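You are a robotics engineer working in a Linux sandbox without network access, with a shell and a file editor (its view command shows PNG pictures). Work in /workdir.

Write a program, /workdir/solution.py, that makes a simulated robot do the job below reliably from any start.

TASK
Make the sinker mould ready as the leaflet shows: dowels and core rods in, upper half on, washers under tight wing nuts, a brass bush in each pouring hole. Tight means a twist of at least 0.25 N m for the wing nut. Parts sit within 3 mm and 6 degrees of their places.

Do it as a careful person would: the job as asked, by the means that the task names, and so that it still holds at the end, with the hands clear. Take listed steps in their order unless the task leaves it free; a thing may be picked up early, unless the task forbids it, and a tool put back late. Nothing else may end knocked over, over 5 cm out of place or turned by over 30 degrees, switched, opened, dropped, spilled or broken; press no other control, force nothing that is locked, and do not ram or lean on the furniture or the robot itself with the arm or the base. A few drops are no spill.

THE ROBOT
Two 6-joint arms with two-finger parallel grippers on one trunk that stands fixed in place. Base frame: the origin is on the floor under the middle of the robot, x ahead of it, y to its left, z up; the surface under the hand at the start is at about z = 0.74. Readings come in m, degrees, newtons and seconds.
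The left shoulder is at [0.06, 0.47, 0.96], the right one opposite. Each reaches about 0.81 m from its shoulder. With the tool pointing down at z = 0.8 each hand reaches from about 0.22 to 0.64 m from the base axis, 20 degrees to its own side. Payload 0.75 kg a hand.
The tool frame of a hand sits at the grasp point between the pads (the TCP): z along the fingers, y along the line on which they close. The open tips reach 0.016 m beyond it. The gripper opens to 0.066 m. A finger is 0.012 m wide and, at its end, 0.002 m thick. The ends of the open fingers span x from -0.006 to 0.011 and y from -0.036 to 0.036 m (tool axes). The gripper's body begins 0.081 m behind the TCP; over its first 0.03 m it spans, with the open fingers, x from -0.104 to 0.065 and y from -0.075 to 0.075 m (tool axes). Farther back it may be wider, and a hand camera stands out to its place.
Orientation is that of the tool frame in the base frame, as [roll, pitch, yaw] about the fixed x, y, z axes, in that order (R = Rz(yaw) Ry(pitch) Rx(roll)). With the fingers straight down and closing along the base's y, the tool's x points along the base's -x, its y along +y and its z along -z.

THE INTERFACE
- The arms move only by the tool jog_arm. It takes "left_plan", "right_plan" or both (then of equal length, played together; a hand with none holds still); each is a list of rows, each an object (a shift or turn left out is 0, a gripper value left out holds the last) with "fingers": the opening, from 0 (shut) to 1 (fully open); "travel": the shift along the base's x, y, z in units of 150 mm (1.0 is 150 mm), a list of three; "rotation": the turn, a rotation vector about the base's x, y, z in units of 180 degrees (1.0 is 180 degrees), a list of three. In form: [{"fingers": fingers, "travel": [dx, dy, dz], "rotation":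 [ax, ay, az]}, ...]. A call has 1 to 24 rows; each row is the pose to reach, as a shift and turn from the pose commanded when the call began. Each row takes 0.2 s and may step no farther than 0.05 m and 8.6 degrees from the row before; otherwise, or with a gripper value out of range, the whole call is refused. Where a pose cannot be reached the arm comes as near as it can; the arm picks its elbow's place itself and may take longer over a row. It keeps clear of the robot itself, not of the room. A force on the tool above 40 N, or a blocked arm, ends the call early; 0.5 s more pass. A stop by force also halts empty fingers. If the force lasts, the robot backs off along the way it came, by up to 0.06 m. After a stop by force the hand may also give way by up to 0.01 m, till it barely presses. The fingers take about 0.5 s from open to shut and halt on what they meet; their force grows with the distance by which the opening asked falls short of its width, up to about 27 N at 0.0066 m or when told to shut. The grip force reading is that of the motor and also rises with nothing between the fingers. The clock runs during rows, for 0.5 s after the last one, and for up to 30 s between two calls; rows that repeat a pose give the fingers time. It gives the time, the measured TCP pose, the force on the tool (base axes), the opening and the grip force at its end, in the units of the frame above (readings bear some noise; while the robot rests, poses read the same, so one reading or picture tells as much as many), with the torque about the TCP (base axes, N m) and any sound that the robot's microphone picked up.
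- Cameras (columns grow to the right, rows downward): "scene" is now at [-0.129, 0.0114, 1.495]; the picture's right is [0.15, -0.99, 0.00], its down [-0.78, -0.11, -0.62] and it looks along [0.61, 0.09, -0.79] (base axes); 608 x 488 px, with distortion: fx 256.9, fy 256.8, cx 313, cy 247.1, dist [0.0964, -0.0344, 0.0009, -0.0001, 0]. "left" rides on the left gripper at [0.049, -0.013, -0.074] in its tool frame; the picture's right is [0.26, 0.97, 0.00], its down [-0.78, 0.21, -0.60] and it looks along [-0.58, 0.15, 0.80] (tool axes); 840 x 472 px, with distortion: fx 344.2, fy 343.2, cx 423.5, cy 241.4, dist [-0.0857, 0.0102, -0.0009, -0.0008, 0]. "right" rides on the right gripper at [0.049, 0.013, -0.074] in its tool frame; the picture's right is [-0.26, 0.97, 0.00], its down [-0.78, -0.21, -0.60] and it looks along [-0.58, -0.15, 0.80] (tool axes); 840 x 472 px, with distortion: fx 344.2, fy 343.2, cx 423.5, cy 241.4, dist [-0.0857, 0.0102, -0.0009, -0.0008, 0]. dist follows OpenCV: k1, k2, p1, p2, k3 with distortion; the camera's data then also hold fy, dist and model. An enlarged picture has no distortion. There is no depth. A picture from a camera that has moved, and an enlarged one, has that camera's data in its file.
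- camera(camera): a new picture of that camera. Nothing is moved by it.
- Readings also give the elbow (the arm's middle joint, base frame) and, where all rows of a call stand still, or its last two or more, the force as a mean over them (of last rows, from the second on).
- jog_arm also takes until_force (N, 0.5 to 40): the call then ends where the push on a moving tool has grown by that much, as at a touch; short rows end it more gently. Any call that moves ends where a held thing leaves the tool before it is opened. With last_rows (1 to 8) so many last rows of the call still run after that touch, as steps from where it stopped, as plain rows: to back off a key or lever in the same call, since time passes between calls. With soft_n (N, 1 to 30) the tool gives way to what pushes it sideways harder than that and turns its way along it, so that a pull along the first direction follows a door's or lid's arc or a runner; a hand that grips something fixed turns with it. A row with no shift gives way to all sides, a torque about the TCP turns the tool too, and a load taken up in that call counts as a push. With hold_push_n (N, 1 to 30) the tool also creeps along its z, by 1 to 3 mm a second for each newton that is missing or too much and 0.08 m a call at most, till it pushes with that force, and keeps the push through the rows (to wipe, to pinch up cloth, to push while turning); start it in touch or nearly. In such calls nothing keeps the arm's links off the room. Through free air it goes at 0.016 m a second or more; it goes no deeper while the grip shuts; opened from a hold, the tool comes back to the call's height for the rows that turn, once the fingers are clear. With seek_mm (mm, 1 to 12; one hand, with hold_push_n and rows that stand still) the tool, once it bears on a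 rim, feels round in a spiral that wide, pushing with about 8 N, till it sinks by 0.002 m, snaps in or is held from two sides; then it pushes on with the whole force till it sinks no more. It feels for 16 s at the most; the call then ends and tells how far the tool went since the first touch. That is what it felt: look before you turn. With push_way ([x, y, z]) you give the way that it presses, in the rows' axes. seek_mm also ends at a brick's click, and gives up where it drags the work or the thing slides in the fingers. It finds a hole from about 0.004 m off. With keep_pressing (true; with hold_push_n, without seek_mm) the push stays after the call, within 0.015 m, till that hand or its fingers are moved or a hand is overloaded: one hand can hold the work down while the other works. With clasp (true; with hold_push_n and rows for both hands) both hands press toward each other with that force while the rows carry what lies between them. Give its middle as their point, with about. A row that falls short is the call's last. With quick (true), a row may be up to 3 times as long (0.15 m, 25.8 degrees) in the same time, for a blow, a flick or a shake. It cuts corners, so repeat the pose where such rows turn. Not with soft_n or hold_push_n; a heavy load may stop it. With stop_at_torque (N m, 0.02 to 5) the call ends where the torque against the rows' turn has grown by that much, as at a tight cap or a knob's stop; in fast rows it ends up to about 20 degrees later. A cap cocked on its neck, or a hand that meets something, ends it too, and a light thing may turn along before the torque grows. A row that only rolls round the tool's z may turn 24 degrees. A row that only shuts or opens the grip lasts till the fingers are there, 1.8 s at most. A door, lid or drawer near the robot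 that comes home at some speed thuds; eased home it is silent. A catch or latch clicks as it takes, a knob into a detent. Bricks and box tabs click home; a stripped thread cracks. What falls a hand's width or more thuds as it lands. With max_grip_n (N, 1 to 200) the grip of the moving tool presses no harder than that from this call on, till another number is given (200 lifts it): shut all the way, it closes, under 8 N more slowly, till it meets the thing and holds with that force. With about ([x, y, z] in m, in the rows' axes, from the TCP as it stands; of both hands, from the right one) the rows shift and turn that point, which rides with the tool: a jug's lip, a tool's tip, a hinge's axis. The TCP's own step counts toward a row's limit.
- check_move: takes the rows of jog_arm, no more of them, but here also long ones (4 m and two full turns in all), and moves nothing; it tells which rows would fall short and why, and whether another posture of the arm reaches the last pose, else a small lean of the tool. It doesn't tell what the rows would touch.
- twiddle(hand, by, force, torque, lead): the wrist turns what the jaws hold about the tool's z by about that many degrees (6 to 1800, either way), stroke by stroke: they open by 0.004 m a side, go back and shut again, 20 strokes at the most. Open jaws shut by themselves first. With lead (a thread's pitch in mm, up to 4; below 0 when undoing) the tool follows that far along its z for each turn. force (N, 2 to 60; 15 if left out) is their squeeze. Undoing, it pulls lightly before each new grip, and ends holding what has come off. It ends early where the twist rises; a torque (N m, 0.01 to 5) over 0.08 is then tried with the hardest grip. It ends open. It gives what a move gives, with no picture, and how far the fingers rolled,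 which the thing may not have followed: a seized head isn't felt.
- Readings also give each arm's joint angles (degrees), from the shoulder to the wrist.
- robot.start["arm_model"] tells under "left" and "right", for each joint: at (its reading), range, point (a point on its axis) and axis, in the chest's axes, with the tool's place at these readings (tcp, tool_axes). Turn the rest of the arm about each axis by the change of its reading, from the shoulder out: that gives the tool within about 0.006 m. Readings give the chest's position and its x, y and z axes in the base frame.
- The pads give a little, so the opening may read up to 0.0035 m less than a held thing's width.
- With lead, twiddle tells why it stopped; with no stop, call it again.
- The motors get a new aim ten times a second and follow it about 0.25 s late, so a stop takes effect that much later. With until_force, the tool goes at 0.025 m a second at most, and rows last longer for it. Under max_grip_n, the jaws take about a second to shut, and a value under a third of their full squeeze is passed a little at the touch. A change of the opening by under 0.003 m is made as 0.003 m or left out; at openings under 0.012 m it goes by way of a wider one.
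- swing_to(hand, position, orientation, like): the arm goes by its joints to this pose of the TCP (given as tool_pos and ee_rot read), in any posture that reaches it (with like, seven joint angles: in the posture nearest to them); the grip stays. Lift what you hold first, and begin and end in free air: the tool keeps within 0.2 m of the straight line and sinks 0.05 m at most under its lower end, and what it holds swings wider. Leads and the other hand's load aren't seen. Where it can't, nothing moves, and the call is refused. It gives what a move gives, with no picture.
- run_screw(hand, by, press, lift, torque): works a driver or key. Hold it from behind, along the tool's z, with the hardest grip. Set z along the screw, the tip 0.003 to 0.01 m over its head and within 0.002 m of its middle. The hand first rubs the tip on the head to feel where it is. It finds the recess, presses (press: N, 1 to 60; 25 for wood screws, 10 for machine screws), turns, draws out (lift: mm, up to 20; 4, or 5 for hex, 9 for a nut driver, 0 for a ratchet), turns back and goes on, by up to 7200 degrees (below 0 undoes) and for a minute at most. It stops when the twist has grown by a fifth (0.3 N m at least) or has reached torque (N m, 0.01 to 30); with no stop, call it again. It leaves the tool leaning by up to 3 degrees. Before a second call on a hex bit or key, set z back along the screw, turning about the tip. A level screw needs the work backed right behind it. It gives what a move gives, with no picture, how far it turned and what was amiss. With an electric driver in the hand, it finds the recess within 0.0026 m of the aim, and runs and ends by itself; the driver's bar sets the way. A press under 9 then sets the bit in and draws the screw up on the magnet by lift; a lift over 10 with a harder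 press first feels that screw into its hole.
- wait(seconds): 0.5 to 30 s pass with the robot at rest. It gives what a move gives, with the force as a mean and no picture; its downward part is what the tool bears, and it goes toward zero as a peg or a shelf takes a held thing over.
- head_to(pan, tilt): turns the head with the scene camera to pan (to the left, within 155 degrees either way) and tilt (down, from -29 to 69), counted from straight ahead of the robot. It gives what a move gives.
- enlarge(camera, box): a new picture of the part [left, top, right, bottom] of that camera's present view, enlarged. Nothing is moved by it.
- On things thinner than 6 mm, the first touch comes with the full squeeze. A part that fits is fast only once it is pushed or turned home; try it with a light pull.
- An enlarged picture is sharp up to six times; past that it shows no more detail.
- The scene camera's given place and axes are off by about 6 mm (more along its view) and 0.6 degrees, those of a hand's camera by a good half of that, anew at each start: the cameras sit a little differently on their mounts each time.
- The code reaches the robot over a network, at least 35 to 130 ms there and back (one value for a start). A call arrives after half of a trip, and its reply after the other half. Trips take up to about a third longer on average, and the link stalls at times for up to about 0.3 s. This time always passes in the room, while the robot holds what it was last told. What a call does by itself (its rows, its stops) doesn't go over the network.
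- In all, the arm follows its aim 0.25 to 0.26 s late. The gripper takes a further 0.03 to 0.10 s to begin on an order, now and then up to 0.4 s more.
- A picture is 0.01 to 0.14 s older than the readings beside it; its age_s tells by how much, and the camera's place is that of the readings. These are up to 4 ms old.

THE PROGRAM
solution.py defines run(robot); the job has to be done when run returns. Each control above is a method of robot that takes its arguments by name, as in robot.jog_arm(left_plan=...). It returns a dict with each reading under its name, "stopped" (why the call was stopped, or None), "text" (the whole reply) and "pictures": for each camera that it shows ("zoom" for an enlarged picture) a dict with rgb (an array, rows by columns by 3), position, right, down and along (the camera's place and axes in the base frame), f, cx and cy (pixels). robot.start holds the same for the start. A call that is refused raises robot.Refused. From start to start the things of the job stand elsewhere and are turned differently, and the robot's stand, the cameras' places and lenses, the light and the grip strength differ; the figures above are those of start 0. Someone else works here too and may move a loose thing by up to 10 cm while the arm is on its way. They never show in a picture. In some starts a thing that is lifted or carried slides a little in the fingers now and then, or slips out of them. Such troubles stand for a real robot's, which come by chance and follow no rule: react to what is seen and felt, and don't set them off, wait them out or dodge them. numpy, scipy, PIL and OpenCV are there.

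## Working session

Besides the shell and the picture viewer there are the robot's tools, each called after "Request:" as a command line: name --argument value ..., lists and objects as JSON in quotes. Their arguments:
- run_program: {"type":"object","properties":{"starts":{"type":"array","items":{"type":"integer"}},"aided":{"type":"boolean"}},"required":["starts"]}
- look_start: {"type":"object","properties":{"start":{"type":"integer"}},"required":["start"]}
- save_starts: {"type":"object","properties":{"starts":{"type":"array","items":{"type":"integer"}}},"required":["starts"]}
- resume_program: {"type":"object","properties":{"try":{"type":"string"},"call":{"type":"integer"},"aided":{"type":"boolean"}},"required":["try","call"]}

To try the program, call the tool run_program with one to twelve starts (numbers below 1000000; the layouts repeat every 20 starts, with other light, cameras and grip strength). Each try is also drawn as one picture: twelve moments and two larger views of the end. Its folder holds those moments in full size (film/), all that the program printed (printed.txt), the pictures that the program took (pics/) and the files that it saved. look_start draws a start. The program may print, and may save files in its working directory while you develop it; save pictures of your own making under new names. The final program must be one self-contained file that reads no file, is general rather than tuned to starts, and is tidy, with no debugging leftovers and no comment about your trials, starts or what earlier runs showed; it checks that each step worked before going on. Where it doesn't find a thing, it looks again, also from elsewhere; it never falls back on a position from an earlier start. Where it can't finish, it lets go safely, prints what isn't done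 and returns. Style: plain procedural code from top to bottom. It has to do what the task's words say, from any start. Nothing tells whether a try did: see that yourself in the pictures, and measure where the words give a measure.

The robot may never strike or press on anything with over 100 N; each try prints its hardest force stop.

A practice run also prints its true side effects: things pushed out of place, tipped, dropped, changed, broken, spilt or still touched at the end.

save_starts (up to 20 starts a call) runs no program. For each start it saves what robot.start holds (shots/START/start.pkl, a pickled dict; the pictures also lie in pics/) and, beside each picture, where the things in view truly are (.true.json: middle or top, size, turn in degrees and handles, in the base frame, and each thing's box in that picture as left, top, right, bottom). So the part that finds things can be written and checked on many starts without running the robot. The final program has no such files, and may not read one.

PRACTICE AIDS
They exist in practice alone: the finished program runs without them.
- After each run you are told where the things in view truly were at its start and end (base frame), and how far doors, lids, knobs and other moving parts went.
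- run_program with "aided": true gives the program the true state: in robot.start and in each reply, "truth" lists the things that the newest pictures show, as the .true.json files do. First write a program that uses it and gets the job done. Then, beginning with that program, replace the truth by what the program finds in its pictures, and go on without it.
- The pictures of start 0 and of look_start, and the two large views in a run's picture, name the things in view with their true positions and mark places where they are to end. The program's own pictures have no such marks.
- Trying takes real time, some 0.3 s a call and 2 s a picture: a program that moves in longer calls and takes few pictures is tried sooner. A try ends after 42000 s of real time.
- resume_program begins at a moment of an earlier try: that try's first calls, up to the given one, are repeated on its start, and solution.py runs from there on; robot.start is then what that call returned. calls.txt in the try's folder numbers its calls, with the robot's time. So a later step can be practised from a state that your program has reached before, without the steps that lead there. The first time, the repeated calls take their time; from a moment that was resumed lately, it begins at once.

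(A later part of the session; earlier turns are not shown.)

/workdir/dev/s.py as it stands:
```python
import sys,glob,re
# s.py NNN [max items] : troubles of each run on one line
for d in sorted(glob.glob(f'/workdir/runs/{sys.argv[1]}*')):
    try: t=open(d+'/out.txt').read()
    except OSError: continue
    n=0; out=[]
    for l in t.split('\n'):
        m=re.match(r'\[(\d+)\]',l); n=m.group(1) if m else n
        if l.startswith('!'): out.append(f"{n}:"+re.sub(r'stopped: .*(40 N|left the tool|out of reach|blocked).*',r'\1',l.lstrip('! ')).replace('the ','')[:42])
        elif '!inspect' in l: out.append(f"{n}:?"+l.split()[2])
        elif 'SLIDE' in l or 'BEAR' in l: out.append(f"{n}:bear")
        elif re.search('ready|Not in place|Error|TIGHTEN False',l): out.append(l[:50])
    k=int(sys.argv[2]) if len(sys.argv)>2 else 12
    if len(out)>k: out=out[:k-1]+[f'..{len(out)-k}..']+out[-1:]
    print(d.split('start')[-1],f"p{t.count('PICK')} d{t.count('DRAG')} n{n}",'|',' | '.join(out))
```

```bash
cd /workdir; cat src/p8_handle.py
```

```text
# ---------------------------------------------------------------- picking up and putting down

UPPER_MASS = 0.5
# How far above its seat a part first meets the mould, and the points of the part that meet it (millimetres).
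ENTRY = dict(dowel=15, rod=3.5, upper=28, washer=12, nut=8, bush=7.6)
LEADS = dict(dowel=[(0, 0, -15)], rod=[(0, 0, -10), (0, 0, 37)], upper=[(x, 0, -8) for x in STUD_X],
             washer=[(0, 0, -2)], nut=[(0, 0, -10)], bush=[(0, 0, -11)])
# How far over its seat a part is let go at most, and how far down it is taken if not all the way (millimetres).
RELEASE_HEIGHT = dict(dowel=5, rod=4, upper=5, washer=9.5, nut=14, bush=4.5)
DEEP_ENOUGH = dict(rod=1.3, washer=8.5, nut=5)
# How far a part that has been let into its seat may be from it.
SEAT_PLAY = {kind: doubt(np.array([0.4, 1.2 if kind == "rod" else 0.4, 2.5]), 0.5) for kind in PARTS}
# The wrist's strokes on a wing nut: the fingers go some way before they meet the wings.
WING_PLAY = 43 * DEG
STROKE, STROKE_END = np.pi + WING_PLAY, 160 * DEG
ROUND_HUB, CLEAR_OF_WINGS = 22 * MM, 58 * MM
# The torque (N m) to which a nut is tightened; it leaves a margin for the friction in the wrist.
TIGHT = 0.5
# The force (N) from which on a pull can't be the friction in the arm's joints.
PULL_FELT = 6.5


def opening_for(room, T, width):
    """The widest opening for which the finger tips have room at T."""
    spaces = np.array([tip_room(room.tips, T[None], width, play)[0] for play in PLAYS])
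    return width + PLAYS[np.argmax(spaces > min(spaces.max(), 0) - MM)]


def grip_pose(job, move):
    """The tool's pose for a move's grip, with the finger tips just clear of the ground, and the opening to come with."""
    room, T = room_of(job, move.thing), move.thing.T @ move.turn @ move.grip.T
    opening = opening_for(room, T, move.grip.width)
    space = tip_room(room.plain.ravel(), T[None], move.grip.width, opening - move.grip.width)[0]
    return lifted(job, move.hand, T, np.clip(0.7 * MM - space, 0, LEEWAY)), opening


def come_down(job, hand, T, point):
    """Lowers a point of the tool the last centimetre, making up for what the first steps missed."""
    extra = np.zeros(3)
    for height in (11, 7, 3, 0, 0, 0):
        goal = lifted(job, hand, T, height * MM)
        creep(job, hand, pose(extra) @ goal, point)
        off = apply(tool_of(job, hand), point) - apply(goal, point)
        if not height and off[2] < 0.6 * MM:
            break
        extra -= off * ([0.4, 0.4, 0] if height else [0, 0, 0.8])


def is_gripping(arm):
    return arm.opening > arm.asked + 0.7 * MM


def check_loose(job, hand, thing):
    """Looks at a thing before it is touched; a part that fits poorly where it was is made out anew."""
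    view = look(job, hand, thing)
    if not follow_up(job, view, thing, (0.7, 1.5), (3, 6)) and (thing.kind in LARGE or not identify(job, view, thing)):
        thing.sure = False
        raise Trouble(f"the {thing.kind} is not where it was")
    if thing.kind == "nut":
        settle(job, thing)


def find_held(job, hand, view):
    """Tells whether a view shows how the held part sits in the hand."""
    thing = job.arms[hand].held
    if not is_gripping(job.arms[hand]):
        raise Trouble(f"the {thing.kind} has slipped out of the hand")
    return bool(follow_up(job, view, thing, (0.4, 1.5), (2.5, 9)))


def still_serves(job, move):
    """Looks at a part from the hand's present place and tells whether the move to take it still stands."""
    before = grip_pose(job, move)[0]
    check_loose(job, move.hand, move.thing)
    moved = gap(grip_pose(job, move)[0], before)
    costs = grip_costs(job, room_of(job, move.thing), [move.thing.T], move.turn[None], [move.grip])[0]
    return np.linalg.norm(moved / np.repeat([0.02, 0.4], 3)) < 1 and costs[0, HANDS.index(move.hand), 0] < move.effort + 2


def come_near(job, move):
    """Takes a hand to just over the part of a move; tells whether two looks on the way bear the move out."""
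    T, opening = grip_pose(job, move)
    travel(job, move.hand, lifted(job, move.hand, T, 0.05), opening)
    if not still_serves(job, move):
        return False
    glide(job, move.hand, lifted(job, move.hand, grip_pose(job, move)[0], 0.016))
    if still_serves(job, move):
        return True
    lift(job, move.hand, 0.03)
    return False


def pick_up(job, move, route):
    """Takes a part and tells in which hand; the move is chosen anew if a closer look speaks against it."""
    thing = move.thing
    thing.tries += 1
    for _ in range(4):
        if come_near(job, move):
            break
        move = best_move(job, thing, route)
        if move.cost == np.inf:
            raise Trouble(f"no grip for the {thing.kind}")
    else:
        raise Trouble(f"no steady grip for the {thing.kind}")
    hand, arm = move.hand, job.arms[move.hand]
    T, opening = grip_pose(job, move)
    set_jaws(job, hand, opening)
    come_down(job, hand, T, TIP)
    set_jaws(job, hand, 0)
    thing.sure = thing.surveyed = False
    for board in known(job, *BOARDS):
        if np.linalg.norm((board.T - T)[:2, 3]) < 0.18:
            shake(job, board, 0.3, 0.1)
    if not (is_gripping(arm) and -4.5 * MM < arm.opening - move.grip.width < 3 * MM):
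        set_jaws(job, hand, opening)
        raise Trouble(f"the fingers missed the {thing.kind}")
    meant = inverse(move.grip.T)
    held = nudge(meant, gap(inverse(tool_of(job, hand)) @ thing.T @ move.turn, meant) * [1, 0, 1, 0, 1, 0])
    believe(job, thing, held, doubt(0.8, 8 if thing.kind == "nut" else 2.5), hand)
    arm.held, arm.grip, arm.load = thing, move.grip, UPPER_MASS * (thing.kind == "upper")
    lift(job, hand, 0.045, 7 * MM)
    find_held(job, hand, look(job, hand))
    return hand


def let_go(job, hand):
    """Opens the hand and draws it up; the part has been entered where it should come to rest, and is looked for there."""
    arm = job.arms[hand]
    thing, T = arm.held, tool_of(job, hand)
    arm.held, arm.load = None, 0
    if thing.kind == "upper":
        follow(job, hand, [arm.q])
    set_jaws(job, hand, opening_for(room_of(job, thing), T, arm.grip.width))
    if is_rolled(T):
        glide(job, hand, pose(T[:3, 2] * [-0.026, -0.026, -0.002]) @ T, 7 * MM)
    lift(job, hand, 0.04, 7 * MM)
    thing.sure = bool(follow_up(job, look(job, hand, thing), thing, (0.3, 1), (3, 10)))


def set_down(job, hand, route, index, turned):
    """Lets a held part go at a place of its route, from which it falls into that place's rest."""
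    thing, goal, rest = job.arms[hand].held, route.places[index] @ turned, route.rests[index] @ turned
    travel(job, hand, lifted(job, hand, goal @ inverse(thing.T), 0.04))
    glide(job, hand, lifted(job, hand, goal @ inverse(thing.T), 0.018))
    height = -0.5 * MM if find_held(job, hand, look(job, hand)) else 3 * MM
    come_down(job, hand, raised(goal, height) @ inverse(thing.T), thing.T[:3, 3])
    rest = nudge(rest, np.r_[gap(place_of(job, thing), goal)[:2], 0, 0, 0, 0])
    believe(job, thing, rest, doubt(0.8, 2), sway=np.diag([1, 1, 0, 0, 0, 1]) @ tool_sway(job, hand, rest[:3, 3]))
    let_go(job, hand)


def misfit(job, thing, seat):
    """How far each leading point of a part is from where it belongs."""
    leads = np.array(LEADS[thing.kind]) * MM
    return apply(place_of(job, thing), leads) - apply(job.base.T @ seat, leads)


def over_seat(job, thing, seat, height):
    """The tool's pose that holds a part some millimetres over a seat; a nut keeps the heading that it has."""
    goal = raised(job.base.T @ seat, height * MM)
    if thing.kind == "nut":
        goal = goal @ spin(2, yaw_of(inverse(goal) @ place_of(job, thing)))
    return goal @ inverse(thing.T)


def hold_over(job, hand, seat, height):
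    thing = job.arms[hand].held
    creep(job, hand, over_seat(job, thing, seat, height), apply(thing.T, np.mean(LEADS[thing.kind], 0) * MM))


def check_both(job, hand):
    """Finds the mould and, as it tells, the held part in one picture.

    The upper half hides the mould from the hand's own camera, so there the scene camera helps out.
    """
    thing, view = job.arms[hand].held, look(job, hand, job.base)
    seen = find_held(job, hand, view)
    if thing.kind == "upper":
        view = glance(job, job.base.T[:3, 3] + 0.04 * EZ)
    if not follow_up(job, view, job.base, (0.3, 0.1), (2.5, 1.5)):
        raise Trouble("the mould is not where it was")
    if thing.kind == "upper":
        sight(job, view, thing)
    return seen


def line_up(job, hand, seat, extra):
    """Brings a held part just over where it enters a seat; extra gathers what the aim has to lead by."""
    thing, seen = job.arms[hand].held, False
    height = ENTRY[thing.kind] + 2.5
    for tries in range(8):
        for more in (6, 3, 0):
            hold_over(job, hand, pose(extra) @ seat, height + more)
        seen = seen or check_both(job, hand)
        if not seen and tries > 1:
            raise Trouble(f"the {thing.kind} is not seen in the hand")
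        off = misfit(job, thing, seat) @ job.base.T[:3, :3] - height * MM * EZ
        if seen and np.linalg.norm(off[:, :2], axis=1).max() < (0.4 + 0.07 * tries) * MM:
            break
        extra -= off.mean(0) * (0.6 if tries else 0.3)


def height_over(job, thing, seat):
    """How many millimetres a part's highest leading point is over where it belongs."""
    return misfit(job, thing, seat)[:, 2].max() / MM


def lower(job, hand, aim, seat):
    """Lowers a held part step by step until it is in its seat or stays behind."""
    thing = job.arms[hand].held
    wanted = ENTRY[thing.kind] - 1
    for step in range(10):
        hold_over(job, hand, aim, wanted)
        height = misfit(job, thing, seat)[:, 2].mean() / MM
        if height < DEEP_ENOUGH.get(thing.kind, 0.8) or height > wanted + 4.5:
            break
        wanted = max(wanted - (3 if step < 2 else 5), min(wanted - 3, -1))


def feel_in(job, hand):
    """Lets a held part that bears on a rim feel round for its hole and sink into it."""
    arm = job.arms[hand]
    note_readings(job, job.robot.jog_arm(**{hand + "_plan": [{}, {}]}, hold_push_n=6, seek_mm=3, push_way=[0, 0, -1]))
    arm.way = np.zeros(6)
    swing(job, hand, aim_for(arm, hand, arm.q, arm.q))
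    check_both(job, hand)


def insert(job, hand, seat):
    """Lowers a held part into its seat, with a new aim each time that it does not find its way in."""
    def is_in():
        return height_over(job, thing, seat) < RELEASE_HEIGHT[thing.kind]

    thing, extra = job.arms[hand].held, np.zeros(3)
    entry = ENTRY[thing.kind]
    travel(job, hand, lifted(job, hand, job.base.T @ seat @ inverse(thing.T), (entry + 25) * MM))
    check_both(job, hand)
    glide(job, hand, over_seat(job, thing, seat, entry + 6), 6 * MM)
    for tries in range(6):
        aim = pose(np.r_[job.dice.normal(size=2), 0] * 0.1 * tries * MM) @ seat
        line_up(job, hand, aim, extra)
        lower(job, hand, pose(extra) @ aim, seat)
        for _ in range(dict(upper=3, dowel=1, bush=1, washer=tries // 2).get(thing.kind, 0)):
            if not is_in():
                feel_in(job, hand)
        if is_in():
            return
    raise Trouble(f"the {thing.kind} does not go in")


def note_seat(job, thing, seats):
    """Enters a part as seated if it is seen in one of some seats, and tells so."""
    local = inverse(job.base.T) @ thing.T
    leeway = np.array([1.5, 2.5, 4] if thing.kind == "rod" else [2.5, 2.5, 2.5]) * MM
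    for seat in seats if thing.sure else ():
        askew = np.linalg.norm(gap(local, seat)[3:]) if thing.kind == "upper" else angle_between(local[:3, 2], seat[:3, 2])
        if np.linalg.norm(gap(local, seat)[:3] / leeway) < 1 and askew < (1 if thing.kind == "upper" else 5) * DEG:
            thing.seat = local
            job.base.kind = "mould" if thing.kind == "upper" else job.base.kind
            carry_along(job)
    return thing.seat is not None


def sticks(job, upper):
    """Whether the upper half is over its seat, but higher at one end."""
    off = misfit(job, upper, SEATS["upper"][0])
    return upper.sure and np.abs(off[:, :2]).max() < 3 * MM and 2.5 * MM < off[:, 2].max() and off[:, 2].min() < 10 * MM


def bear_on(job, thing, point, force, shift=0 * EZ):
    """Presses with shut fingers on a point of a thing, leads it along a shift if one is given, and looks at it again."""
    hand, T = pose_over(job, apply(thing.T, point), TIP[2], 0)
    if hand is None:
        raise Trouble(f"no finger gets at the {thing.kind}")
    arm = job.arms[hand]
    travel(job, hand, lifted(job, hand, T, 0.04), FULL_OPENING)
    check_loose(job, hand, thing)
    set_jaws(job, hand, 0)
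    T = pose(apply(thing.T, point), T[:3, :3]) @ pose(-TIP)
    glide(job, hand, lifted(job, hand, T, 0.016))
    come_down(job, hand, T, TIP)
    push = yielding(hand, arm.q, 0, -force * EZ) - yielding(hand, arm.q, 0)
    path = [arm.q] * 3 + line_to(job, hand, pose(shift - 3 * MM * EZ) @ T, 4 * MM)
    aims = [aim_for(arm, hand, q, last) + min(1, i / 3) * push for i, (q, last) in enumerate(zip(path[1:], path), 1)]
    send(job, hand, aims + aims[-1:] * 2)
    thing.T, thing.surveyed = pose(shift) @ thing.T, False
    lift(job, hand, 0.045)
    set_jaws(job, hand, FULL_OPENING)
    thing.sure = bool(follow_up(job, look(job, hand, thing), thing, (0.3, 0.5), (3, 3))) and not shift.any()


def slide_aside(job, thing):
    """Slides a part under a finger tip to where there is more room."""
    solid = FORMS[thing.kind].solids[0]
    up = thing.T[2, :3]
    thing.tries += 1
    bear_on(job, thing, solid["middle"] + up * ((solid["corners"] - solid["middle"]) @ up).max(), 2, best_slide(job, thing))


# ---------------------------------------------------------------- the wing nuts

def find_on_stud(job, view, nut, seat, vague):
    """Tells whether a view shows a nut on a stud, about as it is believed to be or else turned any way."""
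    def try_at(yaw, play, least):
        spread = doubt(np.array([0.2, 0.2, play]), np.array([0.3, 0.3, 9]))
        believe_on_base(job, nut, seat @ pose(np.clip(local[2, 3], 0, 8 * MM) * EZ) @ spin(2, yaw), spread)
        return sight(job, view, nut, least=least) or Record(support=0, good=False)

    local = inverse(job.base.T @ seat) @ nut.T
    if not vague and try_at(yaw_of(local), 0.6, 0.6).good:
        return True
    return try_at(max(np.arange(0, 180, 18) * DEG, key=lambda yaw: try_at(yaw, 3, 1).support), 3, 0.5).good


def is_on_stud(job, view, nut):
    """Tells whether a nut that is believed to lie near a stud is on it, and enters it so."""
    before = nut.T
    for seat in SEATS["nut"] if job.base.kind == "mould" else ():
        if np.linalg.norm((job.base.T @ seat - before)[:2, 3]) < 0.03:
            nut.T = raised(job.base.T @ seat, 5 * MM)
            if find_on_stud(job, view, nut, seat, vague=True):
                nut.stud = seat
                return True
            believe(job, nut, before, doubt(5, 5))
    return False


def on_stud(job, hand, nut, vague=False):
    """Looks at a nut on its stud and gives its height over the seat."""
    view = look(job, hand, job.base)
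    if not follow_up(job, view, job.base, (0.2, 0.1), (2.5, 1.5)):
        raise Trouble("the mould is not where it was")
    if not find_on_stud(job, view, nut, nut.stud, vague):
        nut.stud = None
        lose(job, nut)
        raise Trouble("the nut is not on its stud")
    return nut.T[2, 3] - (job.base.T @ nut.stud)[2, 3]


def over_stud(job, nut, height):
    """The tool's pose on the stud's axis and square to the wings, with the tips at a height over the nut's seat."""
    return job.base.T @ nut.stud @ spin(2, yaw_of(inverse(job.base.T) @ nut.T)) @ pose(height * EZ) @ DOWN @ pose(-TIP * EZ)


def wound_back(job, hand, T):
    """T turned by half turns so that the wrist has a whole stroke ahead of it."""
    roll, first = readings_for(job, hand, T)[0][5], STROKE_END - STROKE - 20 * DEG
    return T @ spin(2, (roll - first) % np.pi + first - roll)


def straddle(job, hand, nut):
    """Sets the open hand round the nut, ready for a stroke."""
    arm = job.arms[hand]
    for _ in range(4):
        T = wound_back(job, hand, over_stud(job, nut, -4 * MM))
        roll = readings_for(job, hand, T)[0][5]
        if abs(roll - arm.q[5]) > 15 * DEG:
            swing(job, hand, np.r_[arm.aim[:5], roll])
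        off = apply(tool_of(job, hand), TIP * EZ) - apply(T, TIP * EZ)
        if np.linalg.norm(off * [1, 1, 0.5]) < 1.5 * MM:
            break
        creep(job, hand, T, TIP * EZ)


def twist(job, hand):
    """Rolls the wrist clockwise to the end of its stroke; tells whether it met a resistance before."""
    arm = job.arms[hand]
    for _ in range(6):
        axis, angles = chain(hand, arm.aim)[0][:3, 2], np.arange(8 * DEG, min(STROKE_END + 4 * DEG - arm.aim[5], 3), 8 * DEG)
        if not len(angles):
            break
        rows = [dict(rotation=list(axis * angle / np.pi)) for angle in angles]
        reply = job.robot.jog_arm(**{hand + "_plan": rows}, stop_at_torque=0.3)
        stopped = reply["stopped"] or ""
        if "torque" in stopped or "left the tool" in stopped:
            note_readings(job, reply)
            swing(job, hand, np.r_[arm.aim[:5], arm.q[5]])
            if "torque" in stopped:
                return True
        else:
            take_reply(job, hand, reply)
            arm.aim = arm.aim + angles[-1] * np.eye(6)[5]
    return False


def tighten(job, hand):
    """Presses on the wings until the wrist steadily bears the torque that is wanted; tells whether it came to that."""
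    arm, torques = job.arms[hand], [0]
    while len(torques) < 16 and arm.q[5] < JOINT_HIGH[5] - 4 * DEG and min(torques[-2:]) < TIGHT:
        swing(job, hand, np.r_[arm.aim[:5], arm.q[5] + 4 * DEG])
        torques.append(arm.torque)
    swing(job, hand, np.r_[arm.aim[:5], arm.q[5] - 3 * DEG])
    return min(torques[-2:]) >= TIGHT


def has_caught(job, hand):
    """Tells by a light pull whether the thread holds the nut."""
    T = tool_of(job, hand)
    for height in (3, 6):
        creep(job, hand, raised(T, height * MM))
        if job.arms[hand].force[2] < -PULL_FELT:
            return True
    return False


def start_nut(job, hand, seat):
    """Sets a held nut on its stud, gives it its first turn and lets go."""
    arm = job.arms[hand]
    nut = arm.held
    for _ in range(4):
        roll = readings_for(job, hand, job.base.T @ seat @ inverse(nut.T))[0][5]
        insert(job, hand, seat @ spin(2, roll + STROKE_END))
        twist(job, hand)
        if has_caught(job, hand):
            break
        lift(job, hand, 0.02)
    else:
        raise Trouble("the nut does not catch")
    local = seat @ pose(7 * MM * EZ) @ spin(2, yaw_of(inverse(job.base.T) @ place_of(job, nut)))
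    believe_on_base(job, nut, local, doubt(1, 1))
    arm.held, nut.stud = None, seat
    set_jaws(job, hand, CLEAR_OF_WINGS)
    creep(job, hand, tool_of(job, hand))


def run_down(job, nut):
    """Turns a started nut down by its wings between loose fingers, and tightens it."""
    above = over_stud(job, nut, 0.025)
    hand = min(HANDS, key=lambda hand: strain(job, hand, np.array([wound_back(job, hand, above)]))[0] + job.arms[hand].parked)
    if np.linalg.norm((tool_of(job, hand) - above)[:3, 3]) > 0.04:
        travel(job, hand, wound_back(job, hand, above), CLEAR_OF_WINGS)
    heights = [on_stud(job, hand, nut, vague=True)]
    while len(heights) < 28 and (len(heights) < 9 or heights[-1] < max(heights[-7:]) - MM):
        straddle(job, hand, nut)
        heights.append(on_stud(job, hand, nut))
        straddle(job, hand, nut)
        set_jaws(job, hand, ROUND_HUB)
        tight = twist(job, hand) and tighten(job, hand)
        nut.T = pose(nut.T[:3, 3]) @ spin(2, yaw_of(tool_of(job, hand)) + WING_PLAY)
        set_jaws(job, hand, CLEAR_OF_WINGS)
        if tight:
            lift(job, hand, 0.03)
            on_stud(job, hand, nut)
            nut.sure = True
            if note_seat(job, nut, [nut.stud]):
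                return
            break
    raise Trouble("the nut does not go down")


# ---------------------------------------------------------------- drawing the base

HARDEST_PULL = 28


def compliance(hand, q):
    T, points, axes = chain(hand, q)
    J = np.cross(axes, T[:3, 3] - points).T
    return J / STIFFNESS @ J.T


def draw_along(job, stroke, goal):
    """Eases the weight of the gripped base and leads the finger tips to a goal, pulling as hard as it takes."""
    hand, arm = stroke.hand, job.arms[stroke.hand]
    first, in_vain = tool_of(job, hand), 0
    pull, easing = 4 * unit(goal - apply(first, TIP)[:2]), -3 if abs(first[2, 1]) > 0.1 else 3
    for _ in range(len(stroke.states) + 8):
        T = tool_of(job, hand)
        step = goal - apply(T, TIP)[:2]
        if np.linalg.norm(step) < 6 * MM or arm.opening < 0.045 or in_vain > 2:
            break
        step *= min(1, 0.012 / np.linalg.norm(step))
        wanted = pose(np.r_[apply(T, TIP)[:2] + step, apply(first, TIP)[2]]) @ spin(2, yaw_of(T @ inverse(first)))
        q = solve(job, hand, wanted @ pose(R=first[:3, :3]) @ pose(-TIP))
        aim = q + yielding(hand, q, 0, np.r_[pull, easing]) + np.sign(q - arm.q) * FRICTION_LAG * [1, 1, 1, 0, 0, 0]
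        send(job, hand, [(aim + arm.aim) / 2, aim, aim])
        moved = (apply(tool_of(job, hand), TIP) - apply(T, TIP))[:2]
        pull = pull + 0.8 * np.linalg.solve(compliance(hand, q)[:2, :2], step - moved)
        in_vain += np.linalg.norm(pull) > HARDEST_PULL and np.linalg.norm(moved) < 2 * MM
        pull *= min(1, HARDEST_PULL / np.linalg.norm(pull))


def drag(job, stroke):
    """Takes the base by one end, draws it along a stroke and finds it again; a stroke that fails is not tried again."""
    hand, arm, base = stroke.hand, job.arms[stroke.hand], job.base
    travel(job, hand, lifted(job, hand, base.T @ stroke.grip, 0.06), FULL_OPENING)
    check_loose(job, hand, base)
    glide(job, hand, lifted(job, hand, base.T @ stroke.grip, 0.025))
    glide(job, hand, base.T @ stroke.grip, 6 * MM)
    set_jaws(job, hand, 0)
    held, before = inverse(tool_of(job, hand)) @ base.T, state_of(base.T)
    start, goal = (on_base(state, stroke.end * DRAG_X, BLOCK_Y * MM) for state in (before, stroke.states[-1]))
    try:
        draw_along(job, stroke, goal)
    except Trouble as trouble:
        print(trouble)
    for _ in range(2):
        send(job, hand, [arm.q + yielding(hand, arm.q, 0)] * 2)
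    believe(job, base, base_poses(state_of(tool_of(job, hand) @ held)), doubt(0.01, 0.01))
    for board in known(job, *BOARDS):
        shake(job, board, 1, 0.3)
    set_jaws(job, hand, FULL_OPENING)
    lift(job, hand, 0.07)
    if not follow_up(job, look(job, hand, base), base, (7, 3.5), (14, 7)):
        raise Trouble("the base is not where it was drawn")
    if np.linalg.norm(on_base(state_of(base.T), stroke.end * DRAG_X, BLOCK_Y * MM) - start) < 0.3 * np.linalg.norm(goal - start):
        job.vain.append((before, stroke.end, unit(goal - start)))
```

```bash
cd /workdir; cat src/p9_job.py
```

```text
# ---------------------------------------------------------------- knowing where everything is

GOOD_AGREEMENT = 0.75


def new_job(robot):
    job = Record(robot=robot, arms={}, things=[], front=0.22, clutter=np.full(MAP_SIZE, TABLE, np.float32),
                 dice=np.random.default_rng(0), strokes=0, vain=[], drawn_to=np.zeros(3))
    for kind in FITTINGS[:3] + tuple(kind for kind, count in PARTS.items() for _ in range(count)):
        first = FIRST_THING + 6 * len(job.things)
        job.things.append(Record(kind=kind, slot=slice(first, first + 6), T=None, hand=None, seat=None, stud=None, tries=0))
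    job.base = job.things[0]
    for hand in HANDS:
        read = read_pose(robot.start, hand)
        job.arms[hand] = Record(read=read, mount=inverse(read) @ camera_pose(robot.start["pictures"][hand]),
                                aim=joints_for(hand, read)[0], held=None, load=0, asked=FULL_OPENING, astray=True, parked=False)
    forget(job)
    note_readings(job, robot.start)
    return job


def forget(job):
    """Goes back to what is known without any picture, but for the rough places of the large things."""
    job.error, job.P = np.zeros(FIRST_THING), np.zeros((job.things[-1].slot.stop,) * 2)
    job.green, job.hints, job.mistakes, job.calibrated = {}, [], [], False
    job.P[SCENE, SCENE] = doubt(6, 0.55)
    for hand in HANDS:
        job.P[ZEROS[hand], ZEROS[hand]] = np.diag(np.array([0.8, 0.4, 0.4, 2.6, 2.6, 2.6]) * DEG) ** 2
        job.P[STAND[hand], STAND[hand]] = doubt(np.array([9, 3, 2]), np.array([0.3, 0.4, 0.05]))
        job.P[LOCAL[hand], LOCAL[hand]] = LOCAL_DOUBT
        job.P[MOUNT[hand], MOUNT[hand]] = doubt(np.array([3, 3.2, 4.5]), 0.3)
    for thing in job.things:
        thing.sure = thing.surveyed = False
        if thing.T is not None and thing.kind in LARGE:
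            shake(job, thing, 5, 1)
        else:
            thing.T = None
    carry_along(job)


def survey(job):
    """With the hands out of the way, checks each thing's place in the scene camera's view and looks for the missing."""
    for hand in HANDS:
        park(job, hand)
    job.scene = None
    view = job.scene = scene_view(job)
    for thing in known(job, *LARGE):
        if not follow_up(job, view, thing, (1, 0.4), (5, 2.5)):
            lose(job, thing)
    for thing in loose(job):
        found = thing.stud is None and sight(job, view, thing)
        if found and not found.good:
            lose(job, thing)
    job.front = front_edge(job, view)
    discover(job, view)
    chart_clutter(job, view)
    for thing in known(job):
        thing.surveyed = True


def study_fingers(job, views):
    """Learns where a hand's camera sits from its dark fingers, which stand out best in the brightest of its views."""
    brightest = {name: np.max([getattr(view, name) for view in views], 0) for name in ("smooth", "level")}
    view = Record(**{**vars(views[-1]), **brightest})
    for finger in fingers_of(job, view.camera):
        sight(job, view, finger)


def study_all(job, views):
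    """Learns from a hand's first views, trying other orders of them if they don't come to agree."""
    def memory():
        return job.error.copy(), job.P.copy(), [thing.T for thing in job.things]

    def recall(error, P, places):
        job.error, job.P = error.copy(), P.copy()
        for thing, T in zip(job.things, places):
            thing.T = T

    before, outcomes = memory(), []
    order = sorted(views, key=lambda view: -sum(weight ** 0.5 for _, weight in large_in(job, view)))
    for first in range(len(views)):
        recall(*before)
        fits = [found for view in order[first:] + order[:first] for found in study(job, view, rough=True)]
        large_in(job, views[-1])
        outcomes.append((sum(found.weight * found.support for found in fits) / sum([found.weight for found in fits], 1), memory()))
        if outcomes[-1][0] > GOOD_AGREEMENT:
            break
    recall(*max(outcomes, key=lambda outcome: outcome[0])[1])


def calibrate(job):
    """Shows each hand's camera the bench from several sides, which tells how the arm differs from its readings."""
    for hand, side in zip(HANDS, (1, -1)):
        arm, views, mounts = job.arms[hand], [], []
        for x, y, yaw, lean in ((0.36, 0.13, -140, 0), (0.4, 0.1, -70, -20), (0.42, 0.3, -20, -30),
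                                (0.42, 0.35, 50, 15), (0.4, 0.2, 100, 0)):
            travel(job, hand, pose([x, side * y, TABLE + 0.16]) @ spin(2, side * yaw * DEG) @ spin(1, lean * DEG) @ DOWN)
            views.append(hand_view(job, hand))
            mounts.append(gap(inverse(arm.read) @ views[-1].read, arm.mount))
        arm.mount = nudge(arm.mount, np.mean(mounts, 0))
        study_fingers(job, views)
        study_all(job, views)
    job.calibrated = True
    chart_clutter(job, job.scene)


def view_from_above(job, point, distance=0.075, anew=False):
    """Takes a hand over a point and gives its view, if one gets there."""
    hand, T = pose_over(job, point, distance, FULL_OPENING, anew)
    if hand is None:
        return None
    travel(job, hand, T, FULL_OPENING)
    return look(job, hand)


def inspect(job, thing):
    """Takes a close look at a part, from two sides if need be; one that is not there counts as missing."""
    for anew in (False, True):
        view = view_from_above(job, thing.T[:3, 3], anew=anew)
        if view and (follow_up(job, view, thing, (1, 1), (5, 4)) if thing.kind == "upper" else
                     thing.kind == "nut" and is_on_stud(job, view, thing) or identify(job, view, thing)):
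            thing.sure = True
            break
    else:
        job.mistakes.append((thing.kind, thing.T[:3, 3]))
        thing.T, thing.surveyed = None, False
    if view:
        discover(job, view)


def inspect_all(job):
    """Inspects each part that has not had a close look since it moved, and the places where missing ones last were."""
    last = SHOULDER["right"]
    for _ in range(50):
        things = [thing for thing in loose(job) if not thing.sure and thing.stud is None]
        if things:
            thing = min(things, key=lambda thing: np.linalg.norm(thing.T[:3, 3] - last))
            last = thing.T[:3, 3]
            inspect(job, thing)
        elif job.hints:
            kind, T = job.hints.pop()
            T[2, 3] = floor_under(job, lambda _: T[:3, 3]) + 0.01
            taken = any(np.linalg.norm((thing.T - T)[:2, 3]) < 0.01 for thing in loose(job, kind))
            if kind in PARTS and missing(job, kind) and not taken:
                believe(job, missing(job, kind)[0], T, doubt(5, 5))


def search_bench(job, kind):
    """Goes over the bench with the hands' cameras until nothing of a kind is missing."""
    job.mistakes = []
    for x, way in ((job.front + 0.08, 1), (job.front + 0.22, -1)):
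        for y in np.arange(-0.52, 0.53, 0.13) * way:
            view = missing(job, kind) and view_from_above(job, np.array([x, y, TABLE + 0.02]), 0.11, anew=True)
            if view:
                discover(job, view)
                inspect_all(job)


def take_stock(job):
    survey(job)
    if not job.calibrated:
        calibrate(job)
    for thing in job.things[:3]:
        if thing.T is None:
            search_bench(job, thing.kind)
    if job.base.T is None:
        raise Trouble("the mould is not found")
    inspect_all(job)


# ---------------------------------------------------------------- the job

# How often a part is picked up, the base is drawn, and a trouble may follow another with no part seated between them.
MOST_TRIES, MOST_STROKES, MOST_IDLE = 14, 20, 12


def free_seats(job, kind):
    taken = [thing.seat for thing in job.things if thing.kind == kind and thing.seat is not None]
    return [seat for seat in SEATS[kind] if all(np.linalg.norm(gap(seat, other)[:3]) > 0.01 for other in taken)]


def move_part(job, things, seats, barred=0):
    """Takes one of some parts a step toward one of the seats, or to a parking place; tells whether any has a grip."""
    kind = things[0].kind
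    route = plan_route(job, kind, [job.base.T @ seat for seat in seats], barred)
    move = min((best_move(job, thing, route) for thing in things), key=lambda move: move.cost - 20 * lies_on_mould(job, move.thing))
    if move.cost == np.inf:
        return False
    thing, hand = move.thing, pick_up(job, move, route)
    index, turned = best_place(job, hand, route)
    if index >= len(seats):
        set_down(job, hand, route, index, turned)
    elif kind == "nut":
        start_nut(job, hand, seats[index])
    else:
        insert(job, hand, seats[index] @ turned)
        believe_on_base(job, thing, seats[index] @ turned, SEAT_PLAY[kind])
        let_go(job, hand)
        for _ in range(3):
            if kind == "upper" and sticks(job, thing):
                bear_on(job, thing, np.array([np.sign(thing.T[2, 0]) * 84, -6, 8]) * MM, 12)
        if not note_seat(job, thing, seats):
            raise Trouble(f"the {kind} does not sit right")
    return True


def make_room(job, things):
    """Helps with parts that can't be taken to a free seat: frees another seat, or takes a neighbour or a part aside."""
    def distance(other):
        return min(np.linalg.norm((other.T - thing.T)[:2, 3]) for thing in things) - FORMS[other.kind].radius

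    kind = things[0].kind
    seats = free_seats(job, kind)
    for other in known(job, kind) if kind in ("dowel", "rod", "bush") else ():
        seat = other.seat
        if seat is not None and other.tries < MOST_TRIES:
            other.seat = None
            route = plan_route(job, kind, [job.base.T @ seat])
            if any(best_move(job, thing, route).cost < np.inf for thing in things) and move_part(job, [other], seats):
                return
            other.seat = seat
    barred = sum(np.linalg.norm(MAP_POINTS - thing.T[:2, 3], axis=-1) < 0.08 for thing in things).astype(np.float32)
    for other in sorted((other for other in loose(job) if other not in things), key=distance):
        if distance(other) < 0.015 and other.stud is None and move_part(job, [other], [], barred):
            return
    slide_aside(job, min(things, key=lambda thing: thing.tries))


def search_seats(job, kind):
    """Looks whether a part that is missing is in a seat after all."""
    for seat in free_seats(job, kind):
        for thing in missing(job, kind)[:1]:
            view = view_from_above(job, (job.base.T @ seat)[:3, 3], anew=True)
            believe_on_base(job, thing, seat, SEAT_PLAY[kind])
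            if view and (is_on_stud(job, view, thing) if kind == "nut" else follow_up(job, view, thing, (0.3, 1), (1, 3))):
                thing.sure = True
            else:
                thing.T = None


def search_mould(job, kind):
    """Looks for a missing part all over the mould."""
    for x, y in product((-0.1, -0.035, 0.035, 0.1), (-0.03, 0.025)):
        if not loose(job, kind):
            job.hints.append((kind, job.base.T @ pose([x, y, 0])))
            inspect_all(job)


def fit_kind(job, kind):
    """Takes all parts of a kind to their seats."""
    while free_seats(job, kind):
        inspect_all(job)
        for search_there in (search_seats, search_mould, search_bench):
            if not loose(job, kind):
                search_there(job, kind)
        if kind != "nut" and any(note_seat(job, thing, free_seats(job, kind)) for thing in loose(job, kind)):
            continue
        things = [thing for thing in loose(job, kind) if thing.tries < MOST_TRIES]
        started = [thing for thing in things if thing.stud is not None]
        if not things:
            raise Trouble(f"no {kind} is to be had")
        if started:
            run_down(job, started[0])
        elif not move_part(job, things, free_seats(job, kind)):
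            make_room(job, things)


def bring_mould_near(job):
    """Draws the base to where the hands can work on it, after taking the parts on its way aside."""
    before = job.strokes
    while job.strokes < MOST_STROKES and np.linalg.norm(job.base.T[:3, 3] - job.drawn_to) > 0.02:
        strokes = plan_drags(job)
        if not strokes:
            job.drawn_to = job.base.T[:3, 3]
            break
        swept = swept_cells(strokes)
        in_way = [thing for thing in loose(job) if swept.ravel()[cells_of(apply(thing.T, FORMS[thing.kind].point))].any()]
        if not any(move_part(job, [thing], [], cv2.dilate(swept, disc(10))) for thing in in_way if not thing.tries):
            job.strokes += 1
            drag(job, strokes[0])
        inspect_all(job)
    if job.strokes > before:
        take_stock(job)


def check_seated(job, kind):
    """Looks whether the seated parts of a kind still sit right; one that does not is loose again."""
    view = None
    for thing in sorted(known(job, kind), key=lambda thing: thing.seat[0, 3]):
        seat = min(SEATS[kind], key=lambda seat: np.linalg.norm(gap(seat, thing.seat)[:3]))
        local = seat @ spin(2, yaw_of(inverse(seat) @ thing.seat))
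        for tries in range(view is None, 3):
            view = view_from_above(job, (job.base.T @ seat)[:3, 3], anew=tries > 1) if tries else view
            believe_on_base(job, thing, local, SEAT_PLAY[kind])
            thing.sure = not view or bool(follow_up(job, view, thing, (0.3, 1), (3, 10)))
            if note_seat(job, thing, [seat]):
                break
        else:
            thing.sure = False
            raise Trouble(f"a {kind} has left its seat")


def free_hand(job, hand):
    """After a trouble, lifts a hand clear and has it set down what it still holds."""
    arm = job.arms[hand]
    if arm.held and not is_gripping(arm):
        lose(job, arm.held)
        arm.held, arm.load = None, 0
    if not arm.held and is_gripping(arm):
        set_jaws(job, hand, arm.opening + 6 * MM)
    arm.astray |= not arm.parked
    regain(job, hand)
    if arm.held:
        find_held(job, hand, look(job, hand))
        try:
            route = plan_route(job, arm.held.kind, [])
            place = best_place(job, hand, route)
        except Trouble:
            route = plan_route(job, arm.held.kind, [], tilts=[pose(R=place_of(job, arm.held)[:3, :3])])
            place = best_place(job, hand, route)
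        set_down(job, hand, route, *place)


def do_job(job):
    take_stock(job)
    bring_mould_near(job)
    for kind in PARTS:
        if kind == "upper" and any(not lies_on_mould(job, upper) for upper in loose(job, kind)):
            check_seated(job, "dowel")
            check_seated(job, "rod")
        fit_kind(job, kind)
    check_seated(job, "bush")


def clear_hands(job):
    for _ in range(4):
        try:
            for hand in HANDS:
                free_hand(job, hand)
            for hand in HANDS:
                park(job, hand)
            return
        except (Trouble, job.robot.Refused) as trouble:
            print(trouble)


def run(robot):
    job = new_job(robot)
    robot.head_to(pan=0, tilt=52)
    most_left, idle = np.inf, 0
    while idle < MOST_IDLE:
        try:
            do_job(job)
            break
        except (Trouble, robot.Refused) as trouble:
            print(trouble)
        left = sum(len(free_seats(job, kind)) for kind in PARTS)
        most_left, idle = min(left, most_left), 0 if left < most_left else idle + 1
        clear_hands(job)
        if idle % 4 == 3 and not any(arm.held for arm in job.arms.values()):
            forget(job)
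    clear_hands(job)
    undone = [f"{len(free_seats(job, kind))} {kind}" for kind in PARTS if free_seats(job, kind)]
    print("Not in place: " + ", ".join(undone) if undone else "The mould is ready.")
```

```bash
cd /workdir; python3 dev/s.py 041 12 | cut -c1-260
```

```text
120 p21 d1 n1115 | 696:out of left hand's reach | 751:left arm left tool | 772:left arm stopped: stopped (left hand): for | 779:left arm 40 N | 779:left arm blocked | 800:left arm stopped: stopped (left hand): for | 806:FORGET | The mould is ready.
121 p15 d12 n1156 | 97:right arm 40 N | 113:right arm 40 N | 128:right arm 40 N | 143:right arm blocked | 158:right arm 40 N | 172:right arm 40 N | 186:right arm 40 N | 198:right arm 40 N | 210:right arm 40 N | 222:right arm 40 N | 235:right arm 40 N | ..7.. |
126 p24 d4 n1229 | 93:left arm left tool | 107:left arm left tool | 394:a rod has left its seat | 456:right arm 40 N | 459:right arm blocked | 459:right arm blocked | 459:right arm 40 N | 459:right arm 40 N | 459:right arm 40 N | 464:right arm 40 N | 464:right
127 p24 d5 n1183 | 81:right arm left tool | 97:right arm 40 N | 132:left arm 40 N | 348:rod does not sit right | The mould is ready.
128 p0 d1 n90 | 
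129 p21 d5 n1295 | 352:rod is not where it was | 669:left arm left tool | 690:nut is not where it was | 708:?nut#14 | 712:left arm 40 N | 740:left arm left tool | 741:FORGET | 780:?nut#14 | 796:?nut#14 | 895:?nut#14 | 900:?nut#14 | ..9.. | The mould is ready.
130 p23 d9 n1332 | 95:right arm left tool | 106:right arm left tool | 118:right arm left tool | 170:right arm left tool | 181:right arm left tool | 308:rod is not where it was | 681:right arm left tool | 795:left arm 40 N | 948:nut is not where it was | 967:ri
131 p24 d2 n1145 | 619:right arm out of reach | 912:left arm left tool | The mould is ready.
132 p15 d4 n873 | 238:rod does not sit right | 281:rod does not sit right | 326:rod does not sit right | 405:rod does not sit right | 448:rod does not sit right | 492:rod does not sit right | 572:rod does not sit right | 617:rod does not sit right | 676:rod do
133 p0 d2 n109 | 79:left arm left tool | 98:left arm out of reach | 109:out of left hand's reach | 109:out of left hand's reach | 109:out of left hand's reach | 109:out of left hand's reach | 109:out of left hand's reach | 109:out of left hand's reach | 109:ou
134 p19 d2 n1059 | 533:right arm left tool | 616:left arm left tool | 652:?nut#13 | 655:nut is not where it was | 673:nut is not where it was | 673:FORGET | The mould is ready.
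135 p21 d2 n1018 | 348:rod does not sit right | 660:nut does not go down | The mould is ready.
```

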